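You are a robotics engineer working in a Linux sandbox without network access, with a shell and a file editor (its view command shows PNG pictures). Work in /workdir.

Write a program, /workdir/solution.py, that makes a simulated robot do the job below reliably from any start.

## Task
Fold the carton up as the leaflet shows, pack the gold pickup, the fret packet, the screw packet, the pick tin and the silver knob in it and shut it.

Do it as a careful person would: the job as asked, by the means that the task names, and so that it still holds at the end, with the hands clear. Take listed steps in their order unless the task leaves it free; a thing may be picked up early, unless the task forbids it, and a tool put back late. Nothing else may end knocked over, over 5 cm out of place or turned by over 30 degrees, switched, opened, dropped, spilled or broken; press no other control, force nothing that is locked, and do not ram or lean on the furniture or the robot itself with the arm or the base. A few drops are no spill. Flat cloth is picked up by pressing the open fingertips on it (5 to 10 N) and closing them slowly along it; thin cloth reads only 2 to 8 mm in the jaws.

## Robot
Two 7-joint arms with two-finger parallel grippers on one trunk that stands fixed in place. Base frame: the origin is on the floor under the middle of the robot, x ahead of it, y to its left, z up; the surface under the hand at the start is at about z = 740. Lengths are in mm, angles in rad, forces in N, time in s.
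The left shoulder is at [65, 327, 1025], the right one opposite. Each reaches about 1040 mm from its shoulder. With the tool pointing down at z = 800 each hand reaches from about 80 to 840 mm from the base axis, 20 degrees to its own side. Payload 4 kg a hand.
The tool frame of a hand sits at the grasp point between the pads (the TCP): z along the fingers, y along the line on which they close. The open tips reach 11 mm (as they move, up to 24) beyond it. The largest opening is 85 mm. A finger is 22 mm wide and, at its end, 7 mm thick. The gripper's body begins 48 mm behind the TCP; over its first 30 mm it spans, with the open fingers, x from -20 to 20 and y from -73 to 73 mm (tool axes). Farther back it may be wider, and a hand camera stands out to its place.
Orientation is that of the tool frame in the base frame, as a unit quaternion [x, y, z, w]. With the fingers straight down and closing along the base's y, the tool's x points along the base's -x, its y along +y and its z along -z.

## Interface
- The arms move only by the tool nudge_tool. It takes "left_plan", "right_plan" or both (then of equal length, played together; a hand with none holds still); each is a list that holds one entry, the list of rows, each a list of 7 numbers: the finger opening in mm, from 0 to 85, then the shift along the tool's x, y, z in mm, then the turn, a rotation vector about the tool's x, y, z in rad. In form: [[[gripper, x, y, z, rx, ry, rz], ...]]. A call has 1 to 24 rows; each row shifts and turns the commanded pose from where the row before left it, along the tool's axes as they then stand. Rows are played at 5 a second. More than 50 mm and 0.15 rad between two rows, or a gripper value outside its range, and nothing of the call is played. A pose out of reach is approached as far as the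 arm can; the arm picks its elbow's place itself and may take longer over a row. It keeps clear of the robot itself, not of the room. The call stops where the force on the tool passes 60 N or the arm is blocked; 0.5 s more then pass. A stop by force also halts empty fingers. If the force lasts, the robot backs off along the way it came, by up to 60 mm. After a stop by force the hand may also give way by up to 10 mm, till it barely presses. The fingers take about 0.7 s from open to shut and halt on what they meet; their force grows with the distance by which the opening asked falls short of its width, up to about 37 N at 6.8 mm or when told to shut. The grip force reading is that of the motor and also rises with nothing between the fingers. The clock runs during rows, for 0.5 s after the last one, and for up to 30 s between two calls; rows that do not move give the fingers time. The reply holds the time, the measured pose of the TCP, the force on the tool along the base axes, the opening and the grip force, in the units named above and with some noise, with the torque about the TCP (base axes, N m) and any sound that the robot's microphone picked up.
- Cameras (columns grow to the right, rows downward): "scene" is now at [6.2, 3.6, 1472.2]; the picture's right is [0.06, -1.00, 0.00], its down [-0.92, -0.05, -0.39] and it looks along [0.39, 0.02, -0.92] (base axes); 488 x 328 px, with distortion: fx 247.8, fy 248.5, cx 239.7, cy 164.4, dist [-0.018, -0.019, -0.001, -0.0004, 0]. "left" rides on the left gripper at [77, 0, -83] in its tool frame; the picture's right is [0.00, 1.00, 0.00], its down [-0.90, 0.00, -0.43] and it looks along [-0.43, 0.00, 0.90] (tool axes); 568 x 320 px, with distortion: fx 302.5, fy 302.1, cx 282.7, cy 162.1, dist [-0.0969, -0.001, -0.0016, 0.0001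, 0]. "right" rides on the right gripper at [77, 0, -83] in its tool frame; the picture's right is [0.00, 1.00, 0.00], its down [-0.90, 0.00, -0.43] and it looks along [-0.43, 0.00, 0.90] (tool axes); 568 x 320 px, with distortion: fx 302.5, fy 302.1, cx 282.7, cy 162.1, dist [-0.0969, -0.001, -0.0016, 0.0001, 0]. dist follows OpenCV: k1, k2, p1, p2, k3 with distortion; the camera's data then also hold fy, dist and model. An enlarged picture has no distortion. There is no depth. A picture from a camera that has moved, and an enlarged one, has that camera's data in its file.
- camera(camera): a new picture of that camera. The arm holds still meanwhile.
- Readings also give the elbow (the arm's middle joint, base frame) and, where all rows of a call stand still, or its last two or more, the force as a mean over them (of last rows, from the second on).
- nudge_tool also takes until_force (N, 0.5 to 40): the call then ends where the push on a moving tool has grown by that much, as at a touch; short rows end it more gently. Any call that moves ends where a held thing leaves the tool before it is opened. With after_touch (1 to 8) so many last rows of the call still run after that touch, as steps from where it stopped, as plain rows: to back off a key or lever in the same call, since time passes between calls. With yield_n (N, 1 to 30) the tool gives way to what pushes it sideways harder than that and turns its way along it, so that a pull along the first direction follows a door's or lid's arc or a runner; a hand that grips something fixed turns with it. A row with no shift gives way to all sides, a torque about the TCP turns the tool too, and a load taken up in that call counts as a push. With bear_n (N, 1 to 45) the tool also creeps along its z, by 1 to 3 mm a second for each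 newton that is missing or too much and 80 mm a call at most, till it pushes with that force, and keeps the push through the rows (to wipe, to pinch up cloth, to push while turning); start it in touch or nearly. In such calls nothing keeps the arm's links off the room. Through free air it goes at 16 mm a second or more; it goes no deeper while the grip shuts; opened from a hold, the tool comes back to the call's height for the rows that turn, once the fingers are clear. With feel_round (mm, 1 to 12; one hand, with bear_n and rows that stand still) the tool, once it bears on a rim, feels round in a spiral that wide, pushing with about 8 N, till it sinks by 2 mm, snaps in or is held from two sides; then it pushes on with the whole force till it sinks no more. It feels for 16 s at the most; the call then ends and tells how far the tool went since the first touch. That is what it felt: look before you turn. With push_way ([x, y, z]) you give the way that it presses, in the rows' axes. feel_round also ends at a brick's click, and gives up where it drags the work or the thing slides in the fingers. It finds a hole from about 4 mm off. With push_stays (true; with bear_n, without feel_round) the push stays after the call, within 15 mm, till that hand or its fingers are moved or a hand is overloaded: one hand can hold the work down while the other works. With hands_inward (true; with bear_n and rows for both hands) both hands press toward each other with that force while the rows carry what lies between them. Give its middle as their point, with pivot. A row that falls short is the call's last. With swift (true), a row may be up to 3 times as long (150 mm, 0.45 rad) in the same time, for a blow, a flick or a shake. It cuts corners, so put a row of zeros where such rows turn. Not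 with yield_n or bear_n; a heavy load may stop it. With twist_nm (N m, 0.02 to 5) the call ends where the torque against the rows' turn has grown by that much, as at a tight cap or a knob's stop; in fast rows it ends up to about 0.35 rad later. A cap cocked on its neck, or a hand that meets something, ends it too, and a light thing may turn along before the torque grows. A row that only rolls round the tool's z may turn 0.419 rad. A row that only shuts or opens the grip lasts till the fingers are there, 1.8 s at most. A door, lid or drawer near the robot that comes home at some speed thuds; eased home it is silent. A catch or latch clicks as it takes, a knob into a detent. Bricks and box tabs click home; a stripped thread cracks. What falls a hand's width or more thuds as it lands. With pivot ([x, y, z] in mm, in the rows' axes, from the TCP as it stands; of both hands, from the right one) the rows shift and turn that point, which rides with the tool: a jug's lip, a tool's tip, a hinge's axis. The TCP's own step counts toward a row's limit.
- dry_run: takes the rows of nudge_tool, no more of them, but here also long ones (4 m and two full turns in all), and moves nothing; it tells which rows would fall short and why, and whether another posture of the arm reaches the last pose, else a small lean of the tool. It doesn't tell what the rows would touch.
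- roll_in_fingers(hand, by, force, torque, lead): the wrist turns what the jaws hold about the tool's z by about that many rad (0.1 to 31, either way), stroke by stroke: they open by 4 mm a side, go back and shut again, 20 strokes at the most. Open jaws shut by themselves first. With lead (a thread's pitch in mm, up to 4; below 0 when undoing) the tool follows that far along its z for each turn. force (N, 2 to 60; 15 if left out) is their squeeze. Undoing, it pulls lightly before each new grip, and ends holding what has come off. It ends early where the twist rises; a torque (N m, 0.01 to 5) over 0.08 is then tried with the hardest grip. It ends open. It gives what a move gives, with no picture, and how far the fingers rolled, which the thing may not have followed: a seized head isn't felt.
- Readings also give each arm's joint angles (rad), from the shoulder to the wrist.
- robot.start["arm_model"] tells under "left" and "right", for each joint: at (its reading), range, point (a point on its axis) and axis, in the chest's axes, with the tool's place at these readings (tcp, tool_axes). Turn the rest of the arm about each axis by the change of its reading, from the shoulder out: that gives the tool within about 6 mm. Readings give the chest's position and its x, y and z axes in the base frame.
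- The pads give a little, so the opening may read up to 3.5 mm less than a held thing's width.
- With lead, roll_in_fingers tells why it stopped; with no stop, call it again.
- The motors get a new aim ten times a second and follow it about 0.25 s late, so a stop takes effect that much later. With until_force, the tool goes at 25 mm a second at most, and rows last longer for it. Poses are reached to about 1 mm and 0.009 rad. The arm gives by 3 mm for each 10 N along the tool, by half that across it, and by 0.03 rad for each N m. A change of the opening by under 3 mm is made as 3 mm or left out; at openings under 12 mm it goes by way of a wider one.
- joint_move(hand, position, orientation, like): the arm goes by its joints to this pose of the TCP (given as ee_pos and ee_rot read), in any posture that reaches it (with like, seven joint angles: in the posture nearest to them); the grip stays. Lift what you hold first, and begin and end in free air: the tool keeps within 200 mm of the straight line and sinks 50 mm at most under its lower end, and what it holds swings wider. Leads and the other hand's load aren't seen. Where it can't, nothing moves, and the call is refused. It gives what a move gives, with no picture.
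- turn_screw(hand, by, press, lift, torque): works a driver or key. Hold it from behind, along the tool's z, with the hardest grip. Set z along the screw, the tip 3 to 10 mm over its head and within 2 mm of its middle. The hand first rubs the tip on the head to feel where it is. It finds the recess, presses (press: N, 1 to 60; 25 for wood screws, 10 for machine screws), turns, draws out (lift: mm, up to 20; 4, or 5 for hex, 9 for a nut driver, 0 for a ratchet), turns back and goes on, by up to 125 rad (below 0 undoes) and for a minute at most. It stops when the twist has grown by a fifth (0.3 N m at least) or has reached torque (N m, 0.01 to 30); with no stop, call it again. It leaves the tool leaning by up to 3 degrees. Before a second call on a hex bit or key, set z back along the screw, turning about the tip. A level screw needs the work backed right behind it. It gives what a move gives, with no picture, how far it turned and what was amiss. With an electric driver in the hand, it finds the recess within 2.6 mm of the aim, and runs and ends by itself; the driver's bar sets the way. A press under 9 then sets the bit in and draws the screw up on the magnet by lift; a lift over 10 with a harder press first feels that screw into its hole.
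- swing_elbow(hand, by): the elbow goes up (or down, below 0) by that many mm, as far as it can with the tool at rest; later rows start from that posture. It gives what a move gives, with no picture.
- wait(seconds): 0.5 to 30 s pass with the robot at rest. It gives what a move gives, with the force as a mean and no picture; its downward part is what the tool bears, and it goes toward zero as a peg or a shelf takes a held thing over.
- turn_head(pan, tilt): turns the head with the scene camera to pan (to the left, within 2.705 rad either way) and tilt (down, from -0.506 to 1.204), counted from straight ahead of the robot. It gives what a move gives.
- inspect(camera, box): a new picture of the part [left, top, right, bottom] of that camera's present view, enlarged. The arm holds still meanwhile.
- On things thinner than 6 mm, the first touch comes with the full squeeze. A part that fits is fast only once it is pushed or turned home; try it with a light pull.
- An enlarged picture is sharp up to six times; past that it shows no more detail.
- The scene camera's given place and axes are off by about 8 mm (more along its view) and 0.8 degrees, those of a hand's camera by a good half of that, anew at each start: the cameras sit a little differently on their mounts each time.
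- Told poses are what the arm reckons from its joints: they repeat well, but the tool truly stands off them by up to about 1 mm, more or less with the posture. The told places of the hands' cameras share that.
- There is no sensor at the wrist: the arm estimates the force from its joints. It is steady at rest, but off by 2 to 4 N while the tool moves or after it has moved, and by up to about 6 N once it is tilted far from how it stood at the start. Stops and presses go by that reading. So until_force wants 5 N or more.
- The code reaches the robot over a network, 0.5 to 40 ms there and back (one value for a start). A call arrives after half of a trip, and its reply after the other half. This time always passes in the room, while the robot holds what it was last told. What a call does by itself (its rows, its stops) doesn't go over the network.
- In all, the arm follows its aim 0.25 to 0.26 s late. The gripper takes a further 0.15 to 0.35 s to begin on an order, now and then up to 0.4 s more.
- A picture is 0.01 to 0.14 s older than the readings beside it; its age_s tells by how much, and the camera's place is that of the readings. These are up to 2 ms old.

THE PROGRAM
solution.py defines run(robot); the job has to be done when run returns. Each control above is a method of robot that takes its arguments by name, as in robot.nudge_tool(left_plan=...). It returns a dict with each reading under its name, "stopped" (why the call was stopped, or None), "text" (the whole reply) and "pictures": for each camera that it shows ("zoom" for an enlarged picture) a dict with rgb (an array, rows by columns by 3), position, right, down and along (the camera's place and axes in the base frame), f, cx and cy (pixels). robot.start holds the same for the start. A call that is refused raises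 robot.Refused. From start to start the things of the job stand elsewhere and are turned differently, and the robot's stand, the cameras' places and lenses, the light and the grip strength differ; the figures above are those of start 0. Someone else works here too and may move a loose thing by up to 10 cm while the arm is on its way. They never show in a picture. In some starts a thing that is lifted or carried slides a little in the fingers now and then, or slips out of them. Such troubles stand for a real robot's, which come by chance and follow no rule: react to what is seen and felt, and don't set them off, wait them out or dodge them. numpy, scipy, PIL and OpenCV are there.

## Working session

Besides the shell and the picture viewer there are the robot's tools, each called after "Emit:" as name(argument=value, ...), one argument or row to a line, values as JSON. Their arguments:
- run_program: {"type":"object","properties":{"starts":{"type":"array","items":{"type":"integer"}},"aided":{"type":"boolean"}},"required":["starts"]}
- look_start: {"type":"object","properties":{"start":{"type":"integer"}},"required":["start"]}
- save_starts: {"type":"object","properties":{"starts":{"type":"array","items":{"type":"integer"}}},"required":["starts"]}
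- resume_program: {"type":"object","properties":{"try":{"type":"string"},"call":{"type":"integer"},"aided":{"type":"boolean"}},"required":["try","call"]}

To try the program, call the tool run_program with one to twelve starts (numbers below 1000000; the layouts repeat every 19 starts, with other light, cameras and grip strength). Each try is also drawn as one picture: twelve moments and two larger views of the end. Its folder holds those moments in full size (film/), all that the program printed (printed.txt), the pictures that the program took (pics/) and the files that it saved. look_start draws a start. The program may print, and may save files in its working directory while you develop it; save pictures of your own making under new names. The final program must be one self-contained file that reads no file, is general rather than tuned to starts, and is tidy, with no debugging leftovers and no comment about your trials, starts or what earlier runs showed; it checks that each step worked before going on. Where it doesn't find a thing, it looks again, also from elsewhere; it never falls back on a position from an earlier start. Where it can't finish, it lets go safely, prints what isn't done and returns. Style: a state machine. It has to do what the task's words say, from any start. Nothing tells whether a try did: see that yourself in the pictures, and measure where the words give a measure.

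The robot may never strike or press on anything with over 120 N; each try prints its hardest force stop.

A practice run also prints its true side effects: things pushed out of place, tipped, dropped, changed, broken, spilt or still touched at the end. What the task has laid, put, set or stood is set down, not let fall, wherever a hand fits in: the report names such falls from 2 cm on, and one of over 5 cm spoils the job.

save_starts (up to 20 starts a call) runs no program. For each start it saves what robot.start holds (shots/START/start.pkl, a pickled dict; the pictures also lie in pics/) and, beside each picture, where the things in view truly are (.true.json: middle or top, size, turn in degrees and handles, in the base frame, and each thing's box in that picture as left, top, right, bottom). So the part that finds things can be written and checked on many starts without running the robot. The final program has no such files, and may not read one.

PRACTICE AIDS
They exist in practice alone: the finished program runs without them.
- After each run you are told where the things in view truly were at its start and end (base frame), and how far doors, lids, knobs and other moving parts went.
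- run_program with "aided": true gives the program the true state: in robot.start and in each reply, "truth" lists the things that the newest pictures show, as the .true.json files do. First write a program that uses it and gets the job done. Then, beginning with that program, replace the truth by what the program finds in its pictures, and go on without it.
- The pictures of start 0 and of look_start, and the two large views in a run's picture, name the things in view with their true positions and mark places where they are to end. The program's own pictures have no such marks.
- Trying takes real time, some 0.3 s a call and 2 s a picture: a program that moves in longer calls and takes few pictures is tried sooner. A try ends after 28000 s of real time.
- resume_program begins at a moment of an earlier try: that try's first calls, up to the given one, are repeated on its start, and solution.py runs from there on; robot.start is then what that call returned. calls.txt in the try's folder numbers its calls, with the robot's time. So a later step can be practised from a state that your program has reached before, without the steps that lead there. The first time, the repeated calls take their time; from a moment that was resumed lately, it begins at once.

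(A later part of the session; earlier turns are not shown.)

```bash
cd /workdir; cut -c1-220 $(ls -d runs/065*)/log.txt | head -30; grep -h -B4 -m1 "rolled" runs/064_start{125,129,144,152,154,157,161,163}/log.txt | grep -E "fit|rolled" | cut -c1-140
```

```text
   post 99 [-63  43 -79 100  43  75 154] [ 32  26  -3  89   2  64 145] 
   fit [498.2 212.7 -90.5] share 0.98 err [-0.8 -3.3  0.5] tilt 0 | FW=51 IW=7 LFE=78 LS=78 RFE=78 RS=78 WT=24
      FW 51/51 WT 27/24 IW 6/7 
   pin 101 left (-3, 45) [-7.5  1.8 27.8] [ -9  78 -58  52  41  98 147] [ 463.  405. 1118.]
   peek 104 a FW=89 IW=10 LS=78 RFE=94 RS=78 WT=33 [499.0, 216.0, 741.0] -91.0 l: F[-1.7 -6.9 27.7] lag[-1.1 -0.  12.8] g0 r: F[-2.  -2.6  0.9] lag[ 0.1 -0.4  0.1] g50
   peek 106 10 FW=92 IW=22 LS=79 RFE=98 RS=79 WT=37 [499.0, 216.0, 741.0] -91.0 l: F[-1.7 -6.5 27.3] lag[-1.1  0.1 12.8] g0 r: F[ 1.  -2.4  6. ] lag[-0.1 -0.5  3.5] g46
   peek 108 12 FW=92 IW=34 LS=81 RFE=98 RS=81 WT=44 [499.0, 216.0, 741.0] -91.0 l: F[-1.7 -6.3 27.3] lag[-1.1  0.1 12.8] g0 r: F[ 0.  -2.1  6.1] lag[-0.2  0.6  3.6] g45
   peek 110 14 FW=91 IW=47 LS=82 RFE=98 RS=82 WT=45 [499.0, 216.0, 741.0] -91.0 l: F[-1.6 -6.6 27.4] lag[-1.1  0.1 12.8] g0 r: F[0.2 0.  6.1] lag[-0.2  1.4  4.9] g46
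   peek 112 16 FW=91 IW=64 LS=83 RFE=95 RS=83 WT=44 [499.0, 216.0, 741.0] -91.0 l: F[-1.7 -6.3 27.5] lag[-1.1  0.1 12.8] g0 r: F[ 0.6 -0.4  6.8] lag[-0.5  1.5  5.4] g38
   peek 114 18 FW=90 IW=82 LS=84 RFE=92 RS=84 WT=43 [499.0, 216.0, 741.0] -91.0 l: F[-1.6 -6.3 27.6] lag[-1.1  0.2 12.8] g0 r: F[1.1 1.  6.1] lag[-0.7  1.8  4.8] g30
   peek 116 38 FW=88 IW=94 LS=85 RFE=89 RS=85 WT=41 [499.0, 216.0, 741.0] -91.0 l: F[-1.5 -6.5 27.5] lag[-0.9  0.4 12.6] g0 r: F[-3.   2.8 -1.2] lag[-0.   2.5  0.3] g22
   peek 118 30 FW=89 IW=97 LS=85 RFE=91 RS=85 WT=42 [499.0, 216.0, 741.0] -91.0 l: F[-1.7 -6.2 27.2] lag[-0.9  0.4 12.6] g0 r: F[ 2.  -1.7  9.9] lag[0.2 1.  6.8] g21
   STOP 119 _mv2:1885 < _main:1904 stopped in row 2 (right hand): the held thing left the tool; the commanded pose is now the measured one
   peek 121 20 FW=89 IW=107 LS=86 RFE=90 RS=86 WT=46 [500.0, 216.0, 741.0] -91.0 l: F[-2.6 -6.4 28. ] lag[-1.   1.2 12.5] g0 r: F[-1.6  0.4  6.3] lag[-1.9  0.7  6.1] g21
   peek 123 14 FW=89 IW=112 LS=87 RFE=90 RS=87 WT=46 [500.0, 216.0, 741.0] -91.0 l: F[-3.2 -6.9 27.7] lag[-1.2  1.2 12.5] g0 r: F[ 0.  -0.8  6.6] lag[-2.3  0.8  5.7] g21
   peek 125 9 FW=90 IW=115 LS=87 RFE=90 RS=87 WT=46 [500.0, 216.0, 741.0] -91.0 l: F[-3.2 -6.9 27.8] lag[-1.1  1.3 12.5] g0 r: F[-2.2 -0.2  3.4] lag[-1.9  0.8  5.3] g20
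   peek 126 end FW=90 IW=115 LS=87 RFE=90 RS=87 WT=46 [500.0, 216.0, 741.0] -91.0 l: F[-3.2 -6.9 27.8] lag[-1.1  1.3 12.5] g0 r: F[-2.2 -0.2  3.4] lag[-1.9  0.8  5.3] g20
   fit [457.9 219.8 -76.8] share 0.84 err [-1.1 -1.2  0.2] tilt 0 | IW=34 LBE=96 LFE=83 LS=84 RBE=95 RFE=83 RS=84
   rolled 112 24.1 [ 1.5  2.  12.8]
   rolled 106 22.4 [3.  1.1 4.1]
   fit [453.8 217.5 -77. ] share 0.86 err [-1.2 -0.5  0. ] tilt 0 | IW=6 LBE=96 LFE=78 LS=78 RBE=95 RFE=78 RS=78
   rolled 103 23.2 [1.2 2.8 9.8]
   fit [464.6 183.  -91.1] share 0.98 err [-2.4  0.  -0.1] tilt 0 | IW=5 LBE=96 LFE=78 LS=78 RBE=96 RFE=78 RS=78
   rolled 163 20.8 [1.9 0.5 4.5]
   fit [446.4 183.1 -88.9] share 1.00 err [-1.6 -0.9  0.1] tilt 0 | IW=6 LBE=95 LFE=76 LS=81 RBE=96 RFE=77 RS=80
   rolled 138 22.1 [0.9 1.8 5.7]
   fit [456.1 226.6 -77.1] share 1.00 err [-1.9 -1.4  0.9] tilt 0 | IW=6 LBE=96 LFE=77 LS=76 RBE=96 RFE=78 RS=77
   rolled 178 22.1 [1.2 1.1 3.8]
   fit [461.9 162.3 -88.4] share 1.00 err [-1.1  0.3 -0.4] tilt 0 | IW=6 LBE=96 LFE=78 LS=77 RBE=96 RFE=78 RS=78 WT=27
   rolled 104 21.6 [0.3 1.6 3.5]
   fit [450.7 212.1 -75.4] share 0.87 err [-1.3  0.1 -0.4] tilt 0 | IW=6 LBE=95 LFE=78 LS=77 RBE=95 RFE=77 RS=77
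   rolled 96 22.8 [1.4 1.6 4.1]
```

```bash
cd /workdir; wc -l src/*.py; cat build.sh; grep -n "def " src/g_job.py src/f_plan.py
```

```text
  249 src/a_base.py
   83 src/b_carton.py
  252 src/c_vision.py
  125 src/d_items.py
  154 src/e_moves.py
  266 src/f_plan.py
  624 src/g_job.py
 1753 total
#!/bin/bash
cd /workdir; cat src/*.py "$@" > solution.py; python -m py_compile solution.py && wc -l solution.py
src/g_job.py:31:    def __init__(self, robot):
src/g_job.py:38:    def run(self, state):
src/g_job.py:52:    def stages(self):
src/g_job.py:57:    def attempt(self, what, limit):
src/g_job.py:66:    def withdraw(self):
src/g_job.py:86:    def far_pose(hand):
src/g_job.py:89:    def near_pose(self, hand):
src/g_job.py:93:    def park(self, far=False):
src/g_job.py:107:    def steady_panels(self):
src/g_job.py:115:    def solids(self):
src/g_job.py:118:    def carton_view(self):
src/g_job.py:122:    def locate(self):
src/g_job.py:141:    def look(self, *names):
src/g_job.py:149:    def calibrate(self):
src/g_job.py:172:    def in_box(self, point):
src/g_job.py:176:    def sight(self, picture, allowed, expected=(), least=0.55):
src/g_job.py:179:    def map_table(self):
src/g_job.py:188:    def on_table(self, point):
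src/g_job.py:191:    def scan_table(self, names):
src/g_job.py:201:    def pin(self, hand, point, lean, depth, first):
src/g_job.py:203:        def wide(h, pose):
src/g_job.py:214:    def take_up(self, name, press):
src/g_job.py:230:    def crease(self, name, end, seconds):
src/g_job.py:243:    def crease_ear(self, name, end, seconds):
src/g_job.py:258:    def drag_blank(self, goal):
src/g_job.py:263:        def finger(hand, u, z):
src/g_job.py:273:    def pull_box(self, goal):
src/g_job.py:285:    def bring(self, site, mover, longest):
src/g_job.py:305:    def choose(self, items):
src/g_job.py:311:    def approach(self, items):
src/g_job.py:327:    def pick(self, grasp):
src/g_job.py:338:    def holds(self, grasp):
src/g_job.py:341:    def check_hold(self, grasp):
src/g_job.py:345:    def set_down(self, grasp, via, pose):
src/g_job.py:359:    def over_lid(self, pose):
src/g_job.py:365:    def set_aside(self, grasp, needed):
src/g_job.py:371:    def slot(self, item):
src/g_job.py:386:    def look_in_box(self, names):
src/g_job.py:401:    def survey(self):
src/g_job.py:408:    def place_blank(self):
src/g_job.py:411:    def fold_sides(self):
src/g_job.py:420:    def ear_due(self, names):
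src/g_job.py:429:    def fold_ears(self):
src/g_job.py:434:    def raise_front(self):
src/g_job.py:448:    def roll_front(self, half_rolled):
src/g_job.py:472:    def clicks(self):
src/g_job.py:475:    def lock_front(self):
src/g_job.py:494:    def place_box(self):
src/g_job.py:497:    def crease_lid(self):
src/g_job.py:513:    def raise_lid(self):
src/g_job.py:541:    def pack(self):
src/g_job.py:558:    def check_packing(self):
src/g_job.py:570:    def shut(self):
src/g_job.py:583:    def tuck_lid(self):
src/g_job.py:586:        def stop(y, z):
src/g_job.py:589:        def push(*stations):
src/g_job.py:622:def run(robot):
src/f_plan.py:4:def distance_to(mask):
src/f_plan.py:8:def footprint(solids):
src/f_plan.py:12:def lookup(field, points):
src/f_plan.py:17:def placed(places, points):
src/f_plan.py:27:    def __init__(self, picture, frame, angles, items):
src/f_plan.py:43:    def large(mask, least):
src/f_plan.py:47:    def room(self, pose, apart_from):
src/f_plan.py:78:def strip(a, b):
src/f_plan.py:102:    def __init__(self, table, site, goal=None):
src/f_plan.py:130:    def risk(self, places):
src/f_plan.py:135:    def unfitness(self, places):
src/f_plan.py:150:    def leg(self, longest):
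src/f_plan.py:161:    def swept(self):
src/f_plan.py:166:    def in_the_way(self):
src/f_plan.py:179:def travel(move):
src/f_plan.py:184:def drag_points(table, goal):
src/f_plan.py:214:    def upright(self):
src/f_plan.py:217:    def pose(self, place=None, yaw=None, floor=0.0):
src/f_plan.py:224:def in_reach(pose):
src/f_plan.py:228:def best_grasp(table, item):
src/f_plan.py:252:def free_spot(table, grasp, needed):
```

```bash
cd /workdir; cat src/g_job.py
```

```text
# ---------------------------------------------------------------- the job

SIDES = [h + " side" for h in HANDS]
FRONT_EARS = [h + " front ear" for h in HANDS]
BACK_EARS = [h + " back ear" for h in HANDS]
WINGS = [h + " wing" for h in HANDS]
FRONT = ["front wall", "wall top", "inner wall"]
LOCKED = {**dict.fromkeys(SIDES, 89.0), **dict.fromkeys(FRONT_EARS, 90.0), **dict(zip(FRONT, (90.0, 80.0, 100.0)))}

# The ways in which a panel, with those that hang on it, may stand when nothing holds it.
SHAPES = {name: [{name: a} for a in (0, 15, 30, 38, 46, 54, *range(62, 113, 2))] for name in PANELS}
SHAPES["flap"] = [{"flap": a} for a in (0, 12, 35, 48)]
SHAPES["front wall"] = [dict(zip(FRONT, shape)) for shape in (
    (0, 0, 0), (0, 20, 0), (90, 80, 100),
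    *((a, *b) for a in range(12, 67, 3) for b in ((27, 6), (40, 7), (55, 10), (52, 45), (33, 70))))]
SHAPES["back wall"] = ([{"back wall": a, "lid": b, "flap": 48} for a in range(0, 90, 4) for b in range(0, 61, 10)]
                       + [{"back wall": a, "lid": b, "flap": 88} for a in (82, 86, 89) for b in range(68, 99, 2)])
LID_SHAPES = [{"back wall": a, "lid": b, "flap": 48} for a, b in ((0, 0), (22, 0), (44, 0), (52, 25), (87, 50))]

TABLE_CORNERS = np.array([[x, y, TABLE] for x in (190, 1000) for y in (-540, 540)])


class GiveUp(Exception):
    """The job can't be finished."""


class Job:
    """The state machine. A state looks, does one thing that is still due and names the next state."""

    def __init__(self, robot):
        self.arms = Arms(robot)
        self.eyes = Eyes(self.arms)
        self.frame, self.goal, self.table = None, None, None
        self.angles, self.springy, self.packed, self.glimpsed = {}, set(), {}, {}
        self.tries, self.clamping, self.pinning, self.holding = {}, None, None, None

    def run(self, state):
        try:
            while state:
                try:
                    state = state()
                except (Hitch, self.arms.robot.Refused) as hitch:
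                    print(f"{state.__name__}: {hitch}")
                    self.attempt("recovering in " + state.__name__, 8)
                    self.withdraw()
        except GiveUp as reason:
            names = [s.__name__ for s in self.stages()]
            print(f"Gave up: {reason}. Not done: {', '.join(names[names.index(state.__name__):])}.")
        self.withdraw()

    def stages(self):
        return [self.survey, self.place_blank, self.fold_sides, self.fold_ears, self.raise_front,
                self.lock_front, self.place_box, self.crease_lid, self.raise_lid, self.pack,
                self.check_packing, self.shut]

    def attempt(self, what, limit):
        """Counts the tries at something, from 0."""
        self.tries[what] = self.tries.get(what, -1) + 1
        if self.tries[what] >= limit:
            raise GiveUp(f"{what} failed {limit} times")
        return self.tries[what]

    # -- getting out of the way and looking

    def withdraw(self):
        """Puts back what is held, lets go and lifts the hands clear, last the one that pins the card."""
        for retry in range(4):
            try:
                grasp, self.holding = self.holding, None
                if grasp and self.holds(grasp):
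                    self.set_down(grasp, [self.arms.aim["right"].above(100)], grasp.pose(floor=0.3))
                if self.clamping:
                    pose = self.arms.aim[self.clamping]
                    self.arms.move(self.clamping, [pose.opened(min(85, self.arms.gap(self.clamping) + 16))] * 4)
                    self.clamping = None
                for hand in sorted(HANDS, key=lambda h: h == self.pinning, reverse=retry % 2 == 1):
                    pose = self.arms.aim[hand]
                    if pose.p[2] < TABLE + 200:
                        self.arms.move(hand, [pose.drawn(40), pose.drawn(40).above(200)])
                return
            except (Hitch, self.arms.robot.Refused):
                continue

    @staticmethod
    def far_pose(hand):
        return Frame(300, -450 * SIGN[hand]).pose([0, 0, 300], roll=-30 * SIGN[hand])

    def near_pose(self, hand):
        x, y, _ = self.frame.place
        return Frame(min(x, 450), y + 230 if hand == "left" else min(y - 260, -70)).pose([0, 0, 190])

    def park(self, far=False):
        """Takes the hands out of the scene camera's view of the carton, or of the whole table."""
        ways = {}
        for hand, pose in self.arms.aim.items():
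            goal = self.far_pose(hand) if far else self.near_pose(hand)
            if np.linalg.norm(pose.p - goal.p) > 20:
                clear = pose.above(215 if self.angles.get("back wall") else 125)
                ways[hand] = [clear, clear.shifted([0, -SIGN[hand] * 70, 20]), goal]
        if ways:
            self.arms.fly(ways)
        for hand in filter(self.arms.twisted, HANDS):
            self.arms.fly({hand: [self.far_pose(hand)]})
            self.arms.jump(hand, self.far_pose(hand))

    def steady_panels(self):
        """The panels that lie flat or are locked, so that their outline tells the carton's place."""
        steady = []
        for name, panel in PANELS.items():
            if name not in self.springy and (not panel.parent or panel.parent in steady):
                steady.append(name)
        return steady

    def solids(self):
        return [self.frame.point(s) for s in slabs(self.angles)]

    def carton_view(self):
        corners = np.vstack(self.solids())
        return self.eyes.view(np.vstack([corners + [d, d, 0] for d in (-30, 30)]))

    def locate(self):
        """Finds the carton, near its last place or else anywhere, and gives the picture."""
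        for retry in range(4):
            if retry or self.frame is None:
                self.park(far=True)
                self.eyes.turn_head((0.0, 0.0, 0.15, -0.15)[retry], 0.98)
                guess = self.frame.place if self.frame else np.array([450.0, 150.0, -90.0])
                yaws = guess[2] + (np.arange(-40, 40, 5.0) if self.angles else np.arange(-180, 180, 5.0))
                shapes = [self.angles] + [{**self.angles, **lid} for lid in LID_SHAPES if "lid" in self.springy]
                found = [(*search_carton(self.eyes.whole, shape, guess, yaws), shape) for shape in shapes]
                place, _, self.angles = max(found, key=lambda option: option[1])
                self.frame = Frame(*place)
            picture = self.carton_view()
            place, share = fit_outline([picture], self.frame.place, self.angles, self.steady_panels())
            if share > 0.5:
                self.frame = Frame(*place)
                return picture
        raise GiveUp("the carton can't be found")

    def look(self, *names):
        """Finds the carton again and measures these creases."""
        self.park()
        picture = self.locate()
        for name in names:
            if name in self.springy:
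                self.angles.update(best_shape(picture, self.frame, self.angles, SHAPES[name]))

    def calibrate(self):
        """The blank serves as a target: first for the right hand's camera, then for the scene camera."""
        lower = 15 * (self.attempt("calibrating the cameras", 8) % 3)
        before, pictures = self.frame.place, []
        for x, y, roll in ((0, -70, 0), (-50, 30, -90), (40, 110, -180)):
            over = Frame(*np.clip(self.frame.point([x, y, 0])[:2], [380, -200], [700, 210]))
            self.arms.fly({"right": [over.pose([0, 0, 230 - lower], roll=roll, gap=85).reined("right")] * 2})
            pictures.append(self.eyes.shoot("right"))
        self.park(far=True)
        scene = self.locate()
        if travel(self.frame.place - before) > 3:
            return False
        place, _ = fit_outline(pictures, before, {}, spans=(40, 25, 12))
        place, share = fit_outline(pictures, place, {}, free_mount=True, spans=(12, 5, 3, 3))
        scene.camera.mount[:3] += scene.axes[:, :2] @ (place - before)[:2]
        _, scene_share = fit_outline([scene], place, {}, free_place=False, free_mount=True, spans=(20, 10, 5, 3))
        if share < 0.3 or scene_share < 0.5:
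            for camera in self.eyes.cameras.values():
                camera.mount = np.zeros(6)
            return False
        self.frame = Frame(*place)
        return True

    def in_box(self, point):
        x, y, _ = self.frame.local([*point[:2], TABLE])
        return self.angles.get("front wall") == LOCKED["front wall"] and abs(x) < SIDE_X and abs(y) < BASE_Y

    def sight(self, picture, allowed, expected=(), least=0.55):
        return find_items(picture, picture.cover(self.solids()), allowed, expected, least)

    def map_table(self):
        """Finds the carton, the things to pack that are still on the table and whatever else is there."""
        self.park(far=True)
        self.locate()
        picture = self.eyes.view(TABLE_CORNERS, 2)
        self.table = TableMap(picture, self.frame, self.angles, {})
        items = {**self.glimpsed, **self.sight(picture, self.on_table)}
        self.table = TableMap(picture, self.frame, self.angles, {n: items[n] for n in items if n not in self.packed})

    def on_table(self, point):
        return lookup(self.table.edge, point) > -10 and not self.in_box(point)

    def scan_table(self, names):
        """Looks for things from elsewhere, with the hand's camera."""
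        for x, y, roll in ((330, -330, -20), (330, -60, 0), (470, -150, -90), (450, 60, -45)):
            if not all(name in self.glimpsed for name in names):
                self.arms.move("right", [Frame(x, y).pose([0, 0, 330], roll=roll, gap=85)] * 2)
                seen = self.sight(self.eyes.shoot("right"), self.on_table)
                self.glimpsed.update({name: seen[name] for name in names if name in seen})

    # -- handling the card

    def pin(self, hand, point, lean, depth, first):
        """One hand presses the card to the table while the other comes to hover over its first pose."""
        def wide(h, pose):
            inward = max(0.0, 120 - SIGN[h] * self.frame.local(pose.p)[0])
            return pose.above(125).shifted(self.frame.vector(SIGN[h] * inward, 0, 0))

        down = [self.frame.poke(np.array([*point, CARD + z]), [0, 0, 1], lean) for z in (75, 12, *np.linspace(5, -depth, 5), -depth)]
        self.pinning = hand
        self.arms.go({hand: [wide(hand, down[0])] + down, OTHER[hand]: [wide(OTHER[hand], first), first.above(100)]})
        self.arms.trim(OTHER[hand])
        if self.arms.lag(hand)[2] > depth + 8:
            raise Hitch("the pinning finger stands on something")

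    def take_up(self, name, press):
        """Pins the card and brings a finger under a panel, flicking its edge up first if it lies flat."""
        edge, frame = EDGES[name], self.frame
        holder, load, under = OTHER[edge.hand], load_way(frame, name, press), under_way(frame, name)
        flat = self.angles.get(name, 0) < 25
        self.pin(holder, edge.pin, edge.pin_lean, 16, load[0] if flat else under[0])
        self.springy.add(name)
        if flat:
            pinned = self.arms.aim[holder]
            braced = pinned.shifted(frame.vector(*PANELS[name].outward, 0) * 6)
            self.arms.go({edge.hand: load, holder: [pinned] * 5 + [braced]})
            self.arms.move(edge.hand, flick_way(frame, name, press))
            self.arms.go({edge.hand: under, holder: [pinned]})
        else:
            self.arms.move(edge.hand, under)

    def crease(self, name, end, seconds):
        """Folds a panel well past where it is to stay, since card springs back."""
        retry = self.attempt("creasing the " + name, 6)
        hand = EDGES[name].hand
        self.take_up(name, (10, 12, 8)[retry % 3])
        self.arms.move(hand, arc_way(self.frame, name, [*np.linspace(20, end, int(end / 15)), end, end]))
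        if seconds:
            self.arms.wait(seconds)
        back = arc_way(self.frame, name, np.linspace(end, 0.5 * end - 5, 5)[1:])
        away = back[-1].shifted(self.frame.vector(*PANELS[name].outward, 0) * 14)
        self.arms.move(hand, back + [away, away.raised(60)])
        self.angles[name] = 0.55 * end

    def crease_ear(self, name, end, seconds):
        self.attempt("folding the " + name, 5)
        hand = name.split()[0]
        sx, sy = SIGN[hand], PANELS[name].outward[1]
        first = self.angles.get(name, 0) - 45
        way = ear_way(self.frame, sx, sy, [first, *np.linspace(first + 20, end, int((end - first) / 18)), end])
        self.pin(OTHER[hand], (-sx * 15, -sy * 22), (-sx * 18, -sy * 10), 9, way[0])
        self.springy.add(name)
        self.arms.move(hand, way)
        if seconds:
            self.arms.wait(seconds)
        back = ear_way(self.frame, sx, sy, [end - 20, 110, 90, 70, 58])
        self.arms.move(hand, back + [back[-1].raised(70)])
        self.angles[name] = 0.53 * end

    def drag_blank(self, goal):
        """Two fingers draw the blank over the table. The arms give, so they go a little farther."""
        start, points = self.frame.place, drag_points(self.table, goal)
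        move = (goal - start) * (1.05 + 3 / max(5, travel(goal - start)))

        def finger(hand, u, z):
            x, y = placed(start + u * move, [points[hand]])[0]
            return Frame(x, y, -90 + (u - 0.5) * move[2]).pose([0, 0, z], (SIGN[hand] * 8, 0))

        slide = np.linspace(0, 1, int(travel(move) / 5) + 3)
        self.arms.fly({h: [finger(h, 0, z) for z in (110, 55, 55)] for h in HANDS})
        self.arms.go({h: [finger(h, 0, z) for z in (14, 7, 2, -1)] + [finger(h, u, -1) for u in slide]
                      + [finger(h, 1, -1), finger(h, 1, 60)] for h in HANDS})
        self.frame = Frame(*goal)

    def pull_box(self, goal):
        """The right hand slides the box over the table by its front wall."""
        self.arms.fly({"right": [over_front(self.frame, 0, z, 40) for z in (130, 75, 75)]})
        self.clamping = "right"
        self.arms.move("right", [over_front(self.frame, 0, 25, gap) for gap in (40, 40, 5, 5, 5, 5)])
        if not 5.5 < self.arms.gap("right") < 16:
            raise Hitch("the jaws missed the front wall")
        self.frame = Frame(*goal)
        self.arms.move("right", [over_front(self.frame, 0, 25, 5)] * 2, step=12)
        self.arms.move("right", [over_front(self.frame, 0, z, 40) for z in (25, 25, 25, 25, 100)])
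        self.clamping = None

    def bring(self, site, mover, longest):
        """Does one step toward having the carton at a fit place, and tells whether it is there."""
        self.attempt("placing the carton", 30)
        self.map_table()
        route = Route(self.table, site, self.goal)
        self.goal = route.goal
        blocking = [self.table.items[name] for name in route.in_the_way()]
        if blocking:
            self.set_aside(self.approach(blocking), route.swept())
            return False
        miss = self.goal - self.frame.place
        if np.hypot(*miss[:2]) < 7 and abs(miss[2]) < 2.5:
            self.goal = None
            del self.tries["placing the carton"]
< truncated lines 299-328 >
... = self.arms, grasp.pose()
        arms.fly({"right": [pose.raised(80), pose.raised(45), pose.raised(32)]})
        if arms.move("right", [pose, pose], step=10, until_force=9) and arms.measured("right").p[2] > pose.p[2] + 5:
            raise Hitch(f"a finger met something beside the {grasp.item.name}")
        self.clamping = "right"
        arms.move("right", [pose.opened(grasp.width - 9)] * 5)
        self.check_hold(grasp)
        self.holding = grasp
        arms.move("right", [arms.aim["right"].raised(dz) for dz in (15, 60)], carrying=True)

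    def holds(self, grasp):
        return -4.5 < self.arms.gap("right") - grasp.width < 5

    def check_hold(self, grasp):
        if not self.holds(grasp):
            raise Hitch(f"the {grasp.item.name} isn't in the jaws")

    def set_down(self, grasp, via, pose):
        """Carries the held thing over these poses to its place and lets go once it rests there."""
        arms, squeeze = self.arms, grasp.width - 9
        arms.fly({"right": [p.opened(squeeze) for p in (*via, pose.raised(62), pose.raised(62))]}, carrying=True)
        self.check_hold(grasp)
        arms.move("right", [pose.opened(squeeze)] * 2, step=12, carrying=True, until_force=8)
        self.check_hold(grasp)
        if arms.measured("right").p[2] > pose.p[2] + 30:
            raise Hitch(f"the {grasp.item.name} met something on its way down")
        self.holding = None
        rest = arms.aim["right"].opened(min(85, grasp.width + 7))
        arms.move("right", [rest] * 4 + [rest.raised(25), rest.raised(110)])
        self.clamping = None

    def over_lid(self, pose):
        """The poses that lift a carried thing over the raised lid, if it isn't to the box's right on its way there."""
        now = self.arms.aim["right"]
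        behind = self.angles.get("back wall") and min(self.frame.local([now.p, pose.p])[:, 0]) < 140
        return [p.above(240).reined("right") for p in (now, pose)] if behind else []

    def set_aside(self, grasp, needed):
        """Moves a thing to a free place within easy reach."""
        pose = grasp.pose(free_spot(self.table, grasp, needed), floor=0.3)
        self.pick(grasp)
        self.set_down(grasp, self.over_lid(pose), pose)

    def slot(self, item):
        """The thing's own place in the box, or the nearest one that is free."""
        own = np.array(KINDS[item.name].slot, float)
        half = np.array(item.size[:2]) / 2
        limit = [74, 51] - half
        spots = np.mgrid[-limit[0] - 5:limit[0] + 6:2, 2 - limit[1]:limit[1] + 1:2].reshape(2, -1).T
        spots = np.vstack([own, spots])
        cost = np.linalg.norm(spots - own, axis=1)
        for other in self.packed.values():
            corners = self.frame.local(other.solid())[:, :2]
            for span, weight in ((half + 1, 3.0), ([half[0] + 15, TIP_HALF_WIDTH], 2.0)):
                overlap = np.minimum(spots + span, corners.max(0)) - np.maximum(spots - span, corners.min(0))
                cost += weight * np.clip(overlap, 0, None).prod(1)
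        return self.frame.point([*spots[cost.argmin()], 0])

    def look_in_box(self, names):
        """Notes what the hand's camera sees in the box, from more sides while any of these things is unseen."""
        seen = {}
        if not self.in_box(self.arms.aim["right"].p):
            self.arms.move("right", [self.frame.pose([220, -25, 220], gap=85)])
        for x, y, roll in ((0, -25, 0), (45, -35, -25), (-35, -55, 0)):
            self.arms.move("right", [self.frame.pose([x, y, 150], roll=roll, gap=85)] * 2)
            seen = {**self.sight(self.eyes.shoot("right"), self.in_box, self.packed.values(), 0.45), **seen}
            if all(name in seen for name in names):
                break
        self.packed.update({name: seen[name] for name in names if name in seen})
        return [name for name in names if name not in seen]

    # -- the states

    def survey(self):
        for hand in HANDS:
            self.arms.jump(hand, self.far_pose(hand))
        self.locate()
        self.frame = Frame(*self.frame.place[:2], wrap(self.frame.place[2], -270))
        return self.place_blank if self.calibrate() else self.survey

    def place_blank(self):
        return self.fold_sides if self.bring(BLANK_SITE, self.drag_blank, 90) and self.calibrate() else self.place_blank

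    def fold_sides(self):
        self.look(*SIDES)
        for name in SIDES:
            angle = self.angles.get(name, 0)
            if angle < 68:
                self.crease(name, 152 if angle < 60 else 162, 10)
                return self.fold_sides
        return self.fold_ears

    def ear_due(self, names):
        """Folds one ear that doesn't stand far enough in. The back ones have to clear the back wall."""
        for name in names:
            angle, back = self.angles.get(name, 0), name in BACK_EARS
            if angle < (88 if back else 62):
                self.crease_ear(name, 168 if back else 158, (15 if angle > 60 else 6) if back else 3 * (angle > 45))
                return True
        return False

    def fold_ears(self):
        self.look(*SIDES, *FRONT_EARS, *BACK_EARS)
        fresh = [name for name in BACK_EARS if self.angles.get(name, 0) < 60]
        return self.fold_ears if self.ear_due(fresh + FRONT_EARS) else self.raise_front

    def raise_front(self):
        self.look("front wall")
        if self.angles.get("front wall", 0) > 25:
            return self.lock_front
        retry = self.attempt("raising the front wall", 6)
        self.take_up("inner wall", (10, 12, 8)[retry % 3])
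        self.springy.update(FRONT)
        way = front_way(self.frame)
        self.arms.move("right", way, step=25)
        self.arms.wait(2)
        self.arms.move("right", way[:3:-1] + [way[3].shifted(self.frame.vector(0, -15, 0)), way[3].raised(60)])
        self.angles.update(zip(FRONT, (45, 20, 10)))
        return self.raise_front

    def roll_front(self, half_rolled):
        """Rolls the inner wall over the ears and pinches it in while the left finger presses its tabs down."""
        frame, arms, edge = self.frame, self.arms, EDGES["inner wall"]
        way = roll_way(frame, half_rolled)
        self.pin("left", edge.pin, edge.pin_lean, 14, way[0])
        arms.move("right", way[:2])
        self.clamping = "right"
        arms.move("right", way[2:], step=12)
        if arms.gap("right") > 36 or arms.lag("right")[2] > 14:
            raise Hitch("the inner wall hasn't rolled in")
        arms.move("left", [frame.pose([-25, 50, 70], (-12, 25)), frame.pose([-75, 20, 80], (-30, 15))]
                  + [on_front(frame, z) for z in (80, 60, 52)])
        for _ in range(3):
            arms.move("left", [on_front(frame, 45)] * 2)
            arms.move("right", [over_front(frame, 40, 9, 0)] * 6)
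            if arms.gap("right") > 11:
                arms.move("right", [over_front(frame, 40, 10, 0, rock) for rock in (8, 8, -8, -8, 0, 0)])
            arms.move("left", [on_front(frame, z) for z in (41, 37, 37)])
            arms.move("right", [over_front(frame, 40, 9, 22)] * 5)
            if self.clicks() >= 2:
                break
        self.clamping = None
        arms.go({"right": [over_front(frame, 40, z, 30) for z in (9, 9, 80)], "left": [on_front(frame, 80)]})

    def clicks(self):
        return self.arms.heard.count("click")

    def lock_front(self):
        """Closes the double wall until it stands and both of its tabs have clicked."""
        self.look("front wall")
        if self.angles["front wall"] < 25:
            return self.raise_front
        if self.angles["front wall"] < 78:
            retry = self.attempt("rolling the front wall", 6)
            self.arms.heard = ""
            self.roll_front(self.angles["inner wall"] > 25 and retry % 2 == 0)
            return self.lock_front
        if self.clicks() < 2:
            retry = self.attempt("locking the front wall", 6)
            self.arms.move("right", [self.frame.pose([(0, -55, 55)[retry % 3], -64, z], roll=-90)
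                                     for z in (80, 80, 60, 54, 48, 43, 38 - retry, 38 - retry, 80)])
            return self.lock_front
        self.angles.update(LOCKED)
        self.springy -= set(SIDES + FRONT_EARS + FRONT)
        return self.place_box

    def place_box(self):
        return self.crease_lid if self.bring(BOX_SITE, self.pull_box, 200) else self.place_box

    def crease_lid(self):
        """Wings and flap get their creases while the table still backs the lid."""
        self.look(*BACK_EARS, *WINGS, "flap")
        if self.ear_due(BACK_EARS):
            return self.crease_lid
        for name in WINGS:
            angle = self.angles.get(name, 0)
            if angle < 80:
                self.crease(name, 165, 12)
                return self.crease_lid
        if self.angles.get("flap", 0) < 25:
            # A flap that is only half folded springs against the front wall and so keeps the lid shut.
            self.crease("flap", 100, 0)
            return self.crease_lid
        return self.raise_lid

    def raise_lid(self):
        self.look("back wall")
        frame, arms, back = self.frame, self.arms, self.angles.get("back wall", 0)
        if back > 34:
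            return self.pack
        self.attempt("raising the back wall", 5)
        wing = frame.pose([-WING_X + 1, 185, 13], (4, 25))
        self.pin("right", (45, -20), (15, -12), 12, wing.opened(30).raised(50))
        self.springy.update(("back wall", "lid"))
        if back < 12:
            arms.move("left", [wing.opened(30).raised(50)] + [wing.opened(30)] * 2)
            self.clamping = "left"
            arms.move("left", [wing] * 3 + [with_back_wall(frame, wing, a) for a in np.linspace(8, 62, 8)])
            arms.wait(2)
            arms.move("left", [with_back_wall(frame, wing.opened(30).raised(dz), 62) for dz in (0, 0, 0, 60)])
            self.clamping = None
        else:
            arms.move("left", [frame.pose([-170, 200, 190])])
        self.angles.update({"back wall": 45, "lid": 0})
        sweep = behind_lid(frame, -30, range(14, 63, 8), 22, 0)
        arms.move("left", [frame.pose([-100, 200, 190]), frame.pose([-60, 285, 150], (0, 2)),
                           frame.pose([-30, 285, 25], (0, 10))], step=40)
        sweep += [on_lid(frame, -30, b, c, 22, 0) for b, c in ((62, 15), (70, 18), (78, 21), (85, 22))]
        arms.move("left", sweep, step=25)
        arms.wait(6)
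        arms.move("left", sweep[:1:-1] + [frame.pose([-90, 235, 90], (0, 8)), frame.pose([-190, 225, 110])])
        return self.raise_lid

    def pack(self):
        self.attempt("packing", 40)
        self.map_table()
        if not self.table.items:
            return self.check_packing
        grasp = self.approach(self.table.items.values())
        if not grasp.upright:
            self.set_aside(grasp, cv2.dilate(footprint(self.table.solids), np.ones((21, 21), np.uint8)))
            return self.pack
        self.pick(grasp)
        name, spot, yaw = grasp.item.name, self.slot(grasp.item), self.frame.place[2]
        beside = grasp.pose(self.frame.point([max(190, self.frame.local(self.arms.aim["right"].p)[0]), -10, 0]), yaw, 65)
        self.set_down(grasp, self.over_lid(beside) + [beside], grasp.pose(spot, yaw, CARD + 0.3))
        self.packed[name] = grasp.item._replace(place=np.r_[spot[:2], yaw])
        self.look_in_box([name])
        return self.pack

    def check_packing(self):
        """Whatever isn't seen in the box is sought on the table again."""
        unseen = self.look_in_box(list(KINDS))
        if unseen:
            retry = self.attempt("finding the " + " and the ".join(unseen), 3)
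            self.scan_table(unseen)
            self.packed = {name: item for name, item in self.packed.items() if name not in self.glimpsed}
            if len(self.packed) < len(KINDS):
                self.eyes.turn_head((-0.25, 0.0, 0.25)[retry], 0.9)
                return self.pack
        return self.shut

    def shut(self):
        self.look("back wall")
        back, lid = self.angles["back wall"], self.angles["lid"]
        if back > 84 and back + lid > 176:
            return None
        self.attempt("shutting the lid", 6)
        if lid > 66:
            self.arms.move("left", [on_lid(self.frame, -20, 90, a, 0, 90) for a in (50, lid - 10, lid, 88, 93, 93, 50)], step=15)
        else:
            self.tuck_lid()
        self.arms.wait(8)
        return self.shut

    def tuck_lid(self):
        frame, arms = self.frame, self.arms

        def stop(y, z):
            return frame.poke(np.array([0, y, z]), [0, -1, 0], (12, -12))

        def push(*stations):
            return [on_lid(frame, -20, back, lid, lean, 90) for back, lid, lean in stations]

        # The right finger keeps the box from sliding while the left one brings the lid over.
        sweep = behind_lid(frame, -20, (38, 46, 54, 62), 24, 90)
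        arms.fly({"left": [frame.pose([-190, 235, 110], (0, 8), 90), frame.pose([-20, 240, 90], (0, 15), 90)],
                  "right": [stop(-80, 120), stop(-78, 20)]})
        arms.go({"left": sweep[:1], "right": [stop(-BASE_Y - MID, 15)]})
        arms.move("left", sweep[1:] + push((62, 12, 25), (75, 16, 25), (88, 22, 28), (90, 33, 30), (90, 43, 30)), step=25)
        arms.move("right", [stop(-85, 20), stop(-105, 150)])
        arms.move("left", push((90, 52, 32), (90, 60, 35)), step=20)

        # The right finger takes the lid over by its flap, so that the left hand can go astride the hinge.
        arms.move("right", [on_flap(frame, 60, 45, 20), on_flap(frame, 60, 50), on_flap(frame, 60, 62)], step=20)
        arms.move("left", [arms.aim["left"].drawn(30)] + [astride_lid(frame, 60, 10).drawn(30)] * 3
                  + [astride_lid(frame, 60, back) for back in (8, 4, 0)])

        # The flap is bent in behind the front wall and the lid is lowered onto it.
        bends = list(zip((70, 80, 90, 98, 106), (0.9, 1.7, 2.6, 3.3, 4.0)))
        arms.go({"right": [on_flap(frame, 60, flap, shift=d) for flap, d in bends],
                 "left": [astride_lid(frame, 60, -0.7 * d) for _, d in bends]})
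        arms.go({"right": [on_flap(frame, lid, 106, shift=4) for lid in (64, 68, 71, 74)],
                 "left": [astride_lid(frame, lid, -3) for lid in (64, 68, 71, 74)]})
        arms.go({"right": [rear_edge(frame, y, z) for y, z in ((-51, 55), (-53, 54), (-53, 54))],
                 "left": [astride_lid(frame, lid, -3) for lid in (78, 82, 82)]})
        arms.go({"right": [rear_edge(frame, -62, 57), rear_edge(frame, -80, 60), rear_edge(frame, -85, 115)],
                 "left": [astride_lid(frame, 82)]})
        arms.move("left", [astride_lid(frame, lid) for lid in (85, 88, 90, 91, 91)])
        off = astride_lid(frame, 86, 6)
        arms.move("left", [off, off.drawn(60), frame.pose([-200, 90, 200], roll=90)])
        self.angles.update({"back wall": 89, "lid": 91, "flap": 88, **dict.fromkeys(WINGS + BACK_EARS, 94)})


def run(robot):
    job = Job(robot)
    job.run(job.survey)
```

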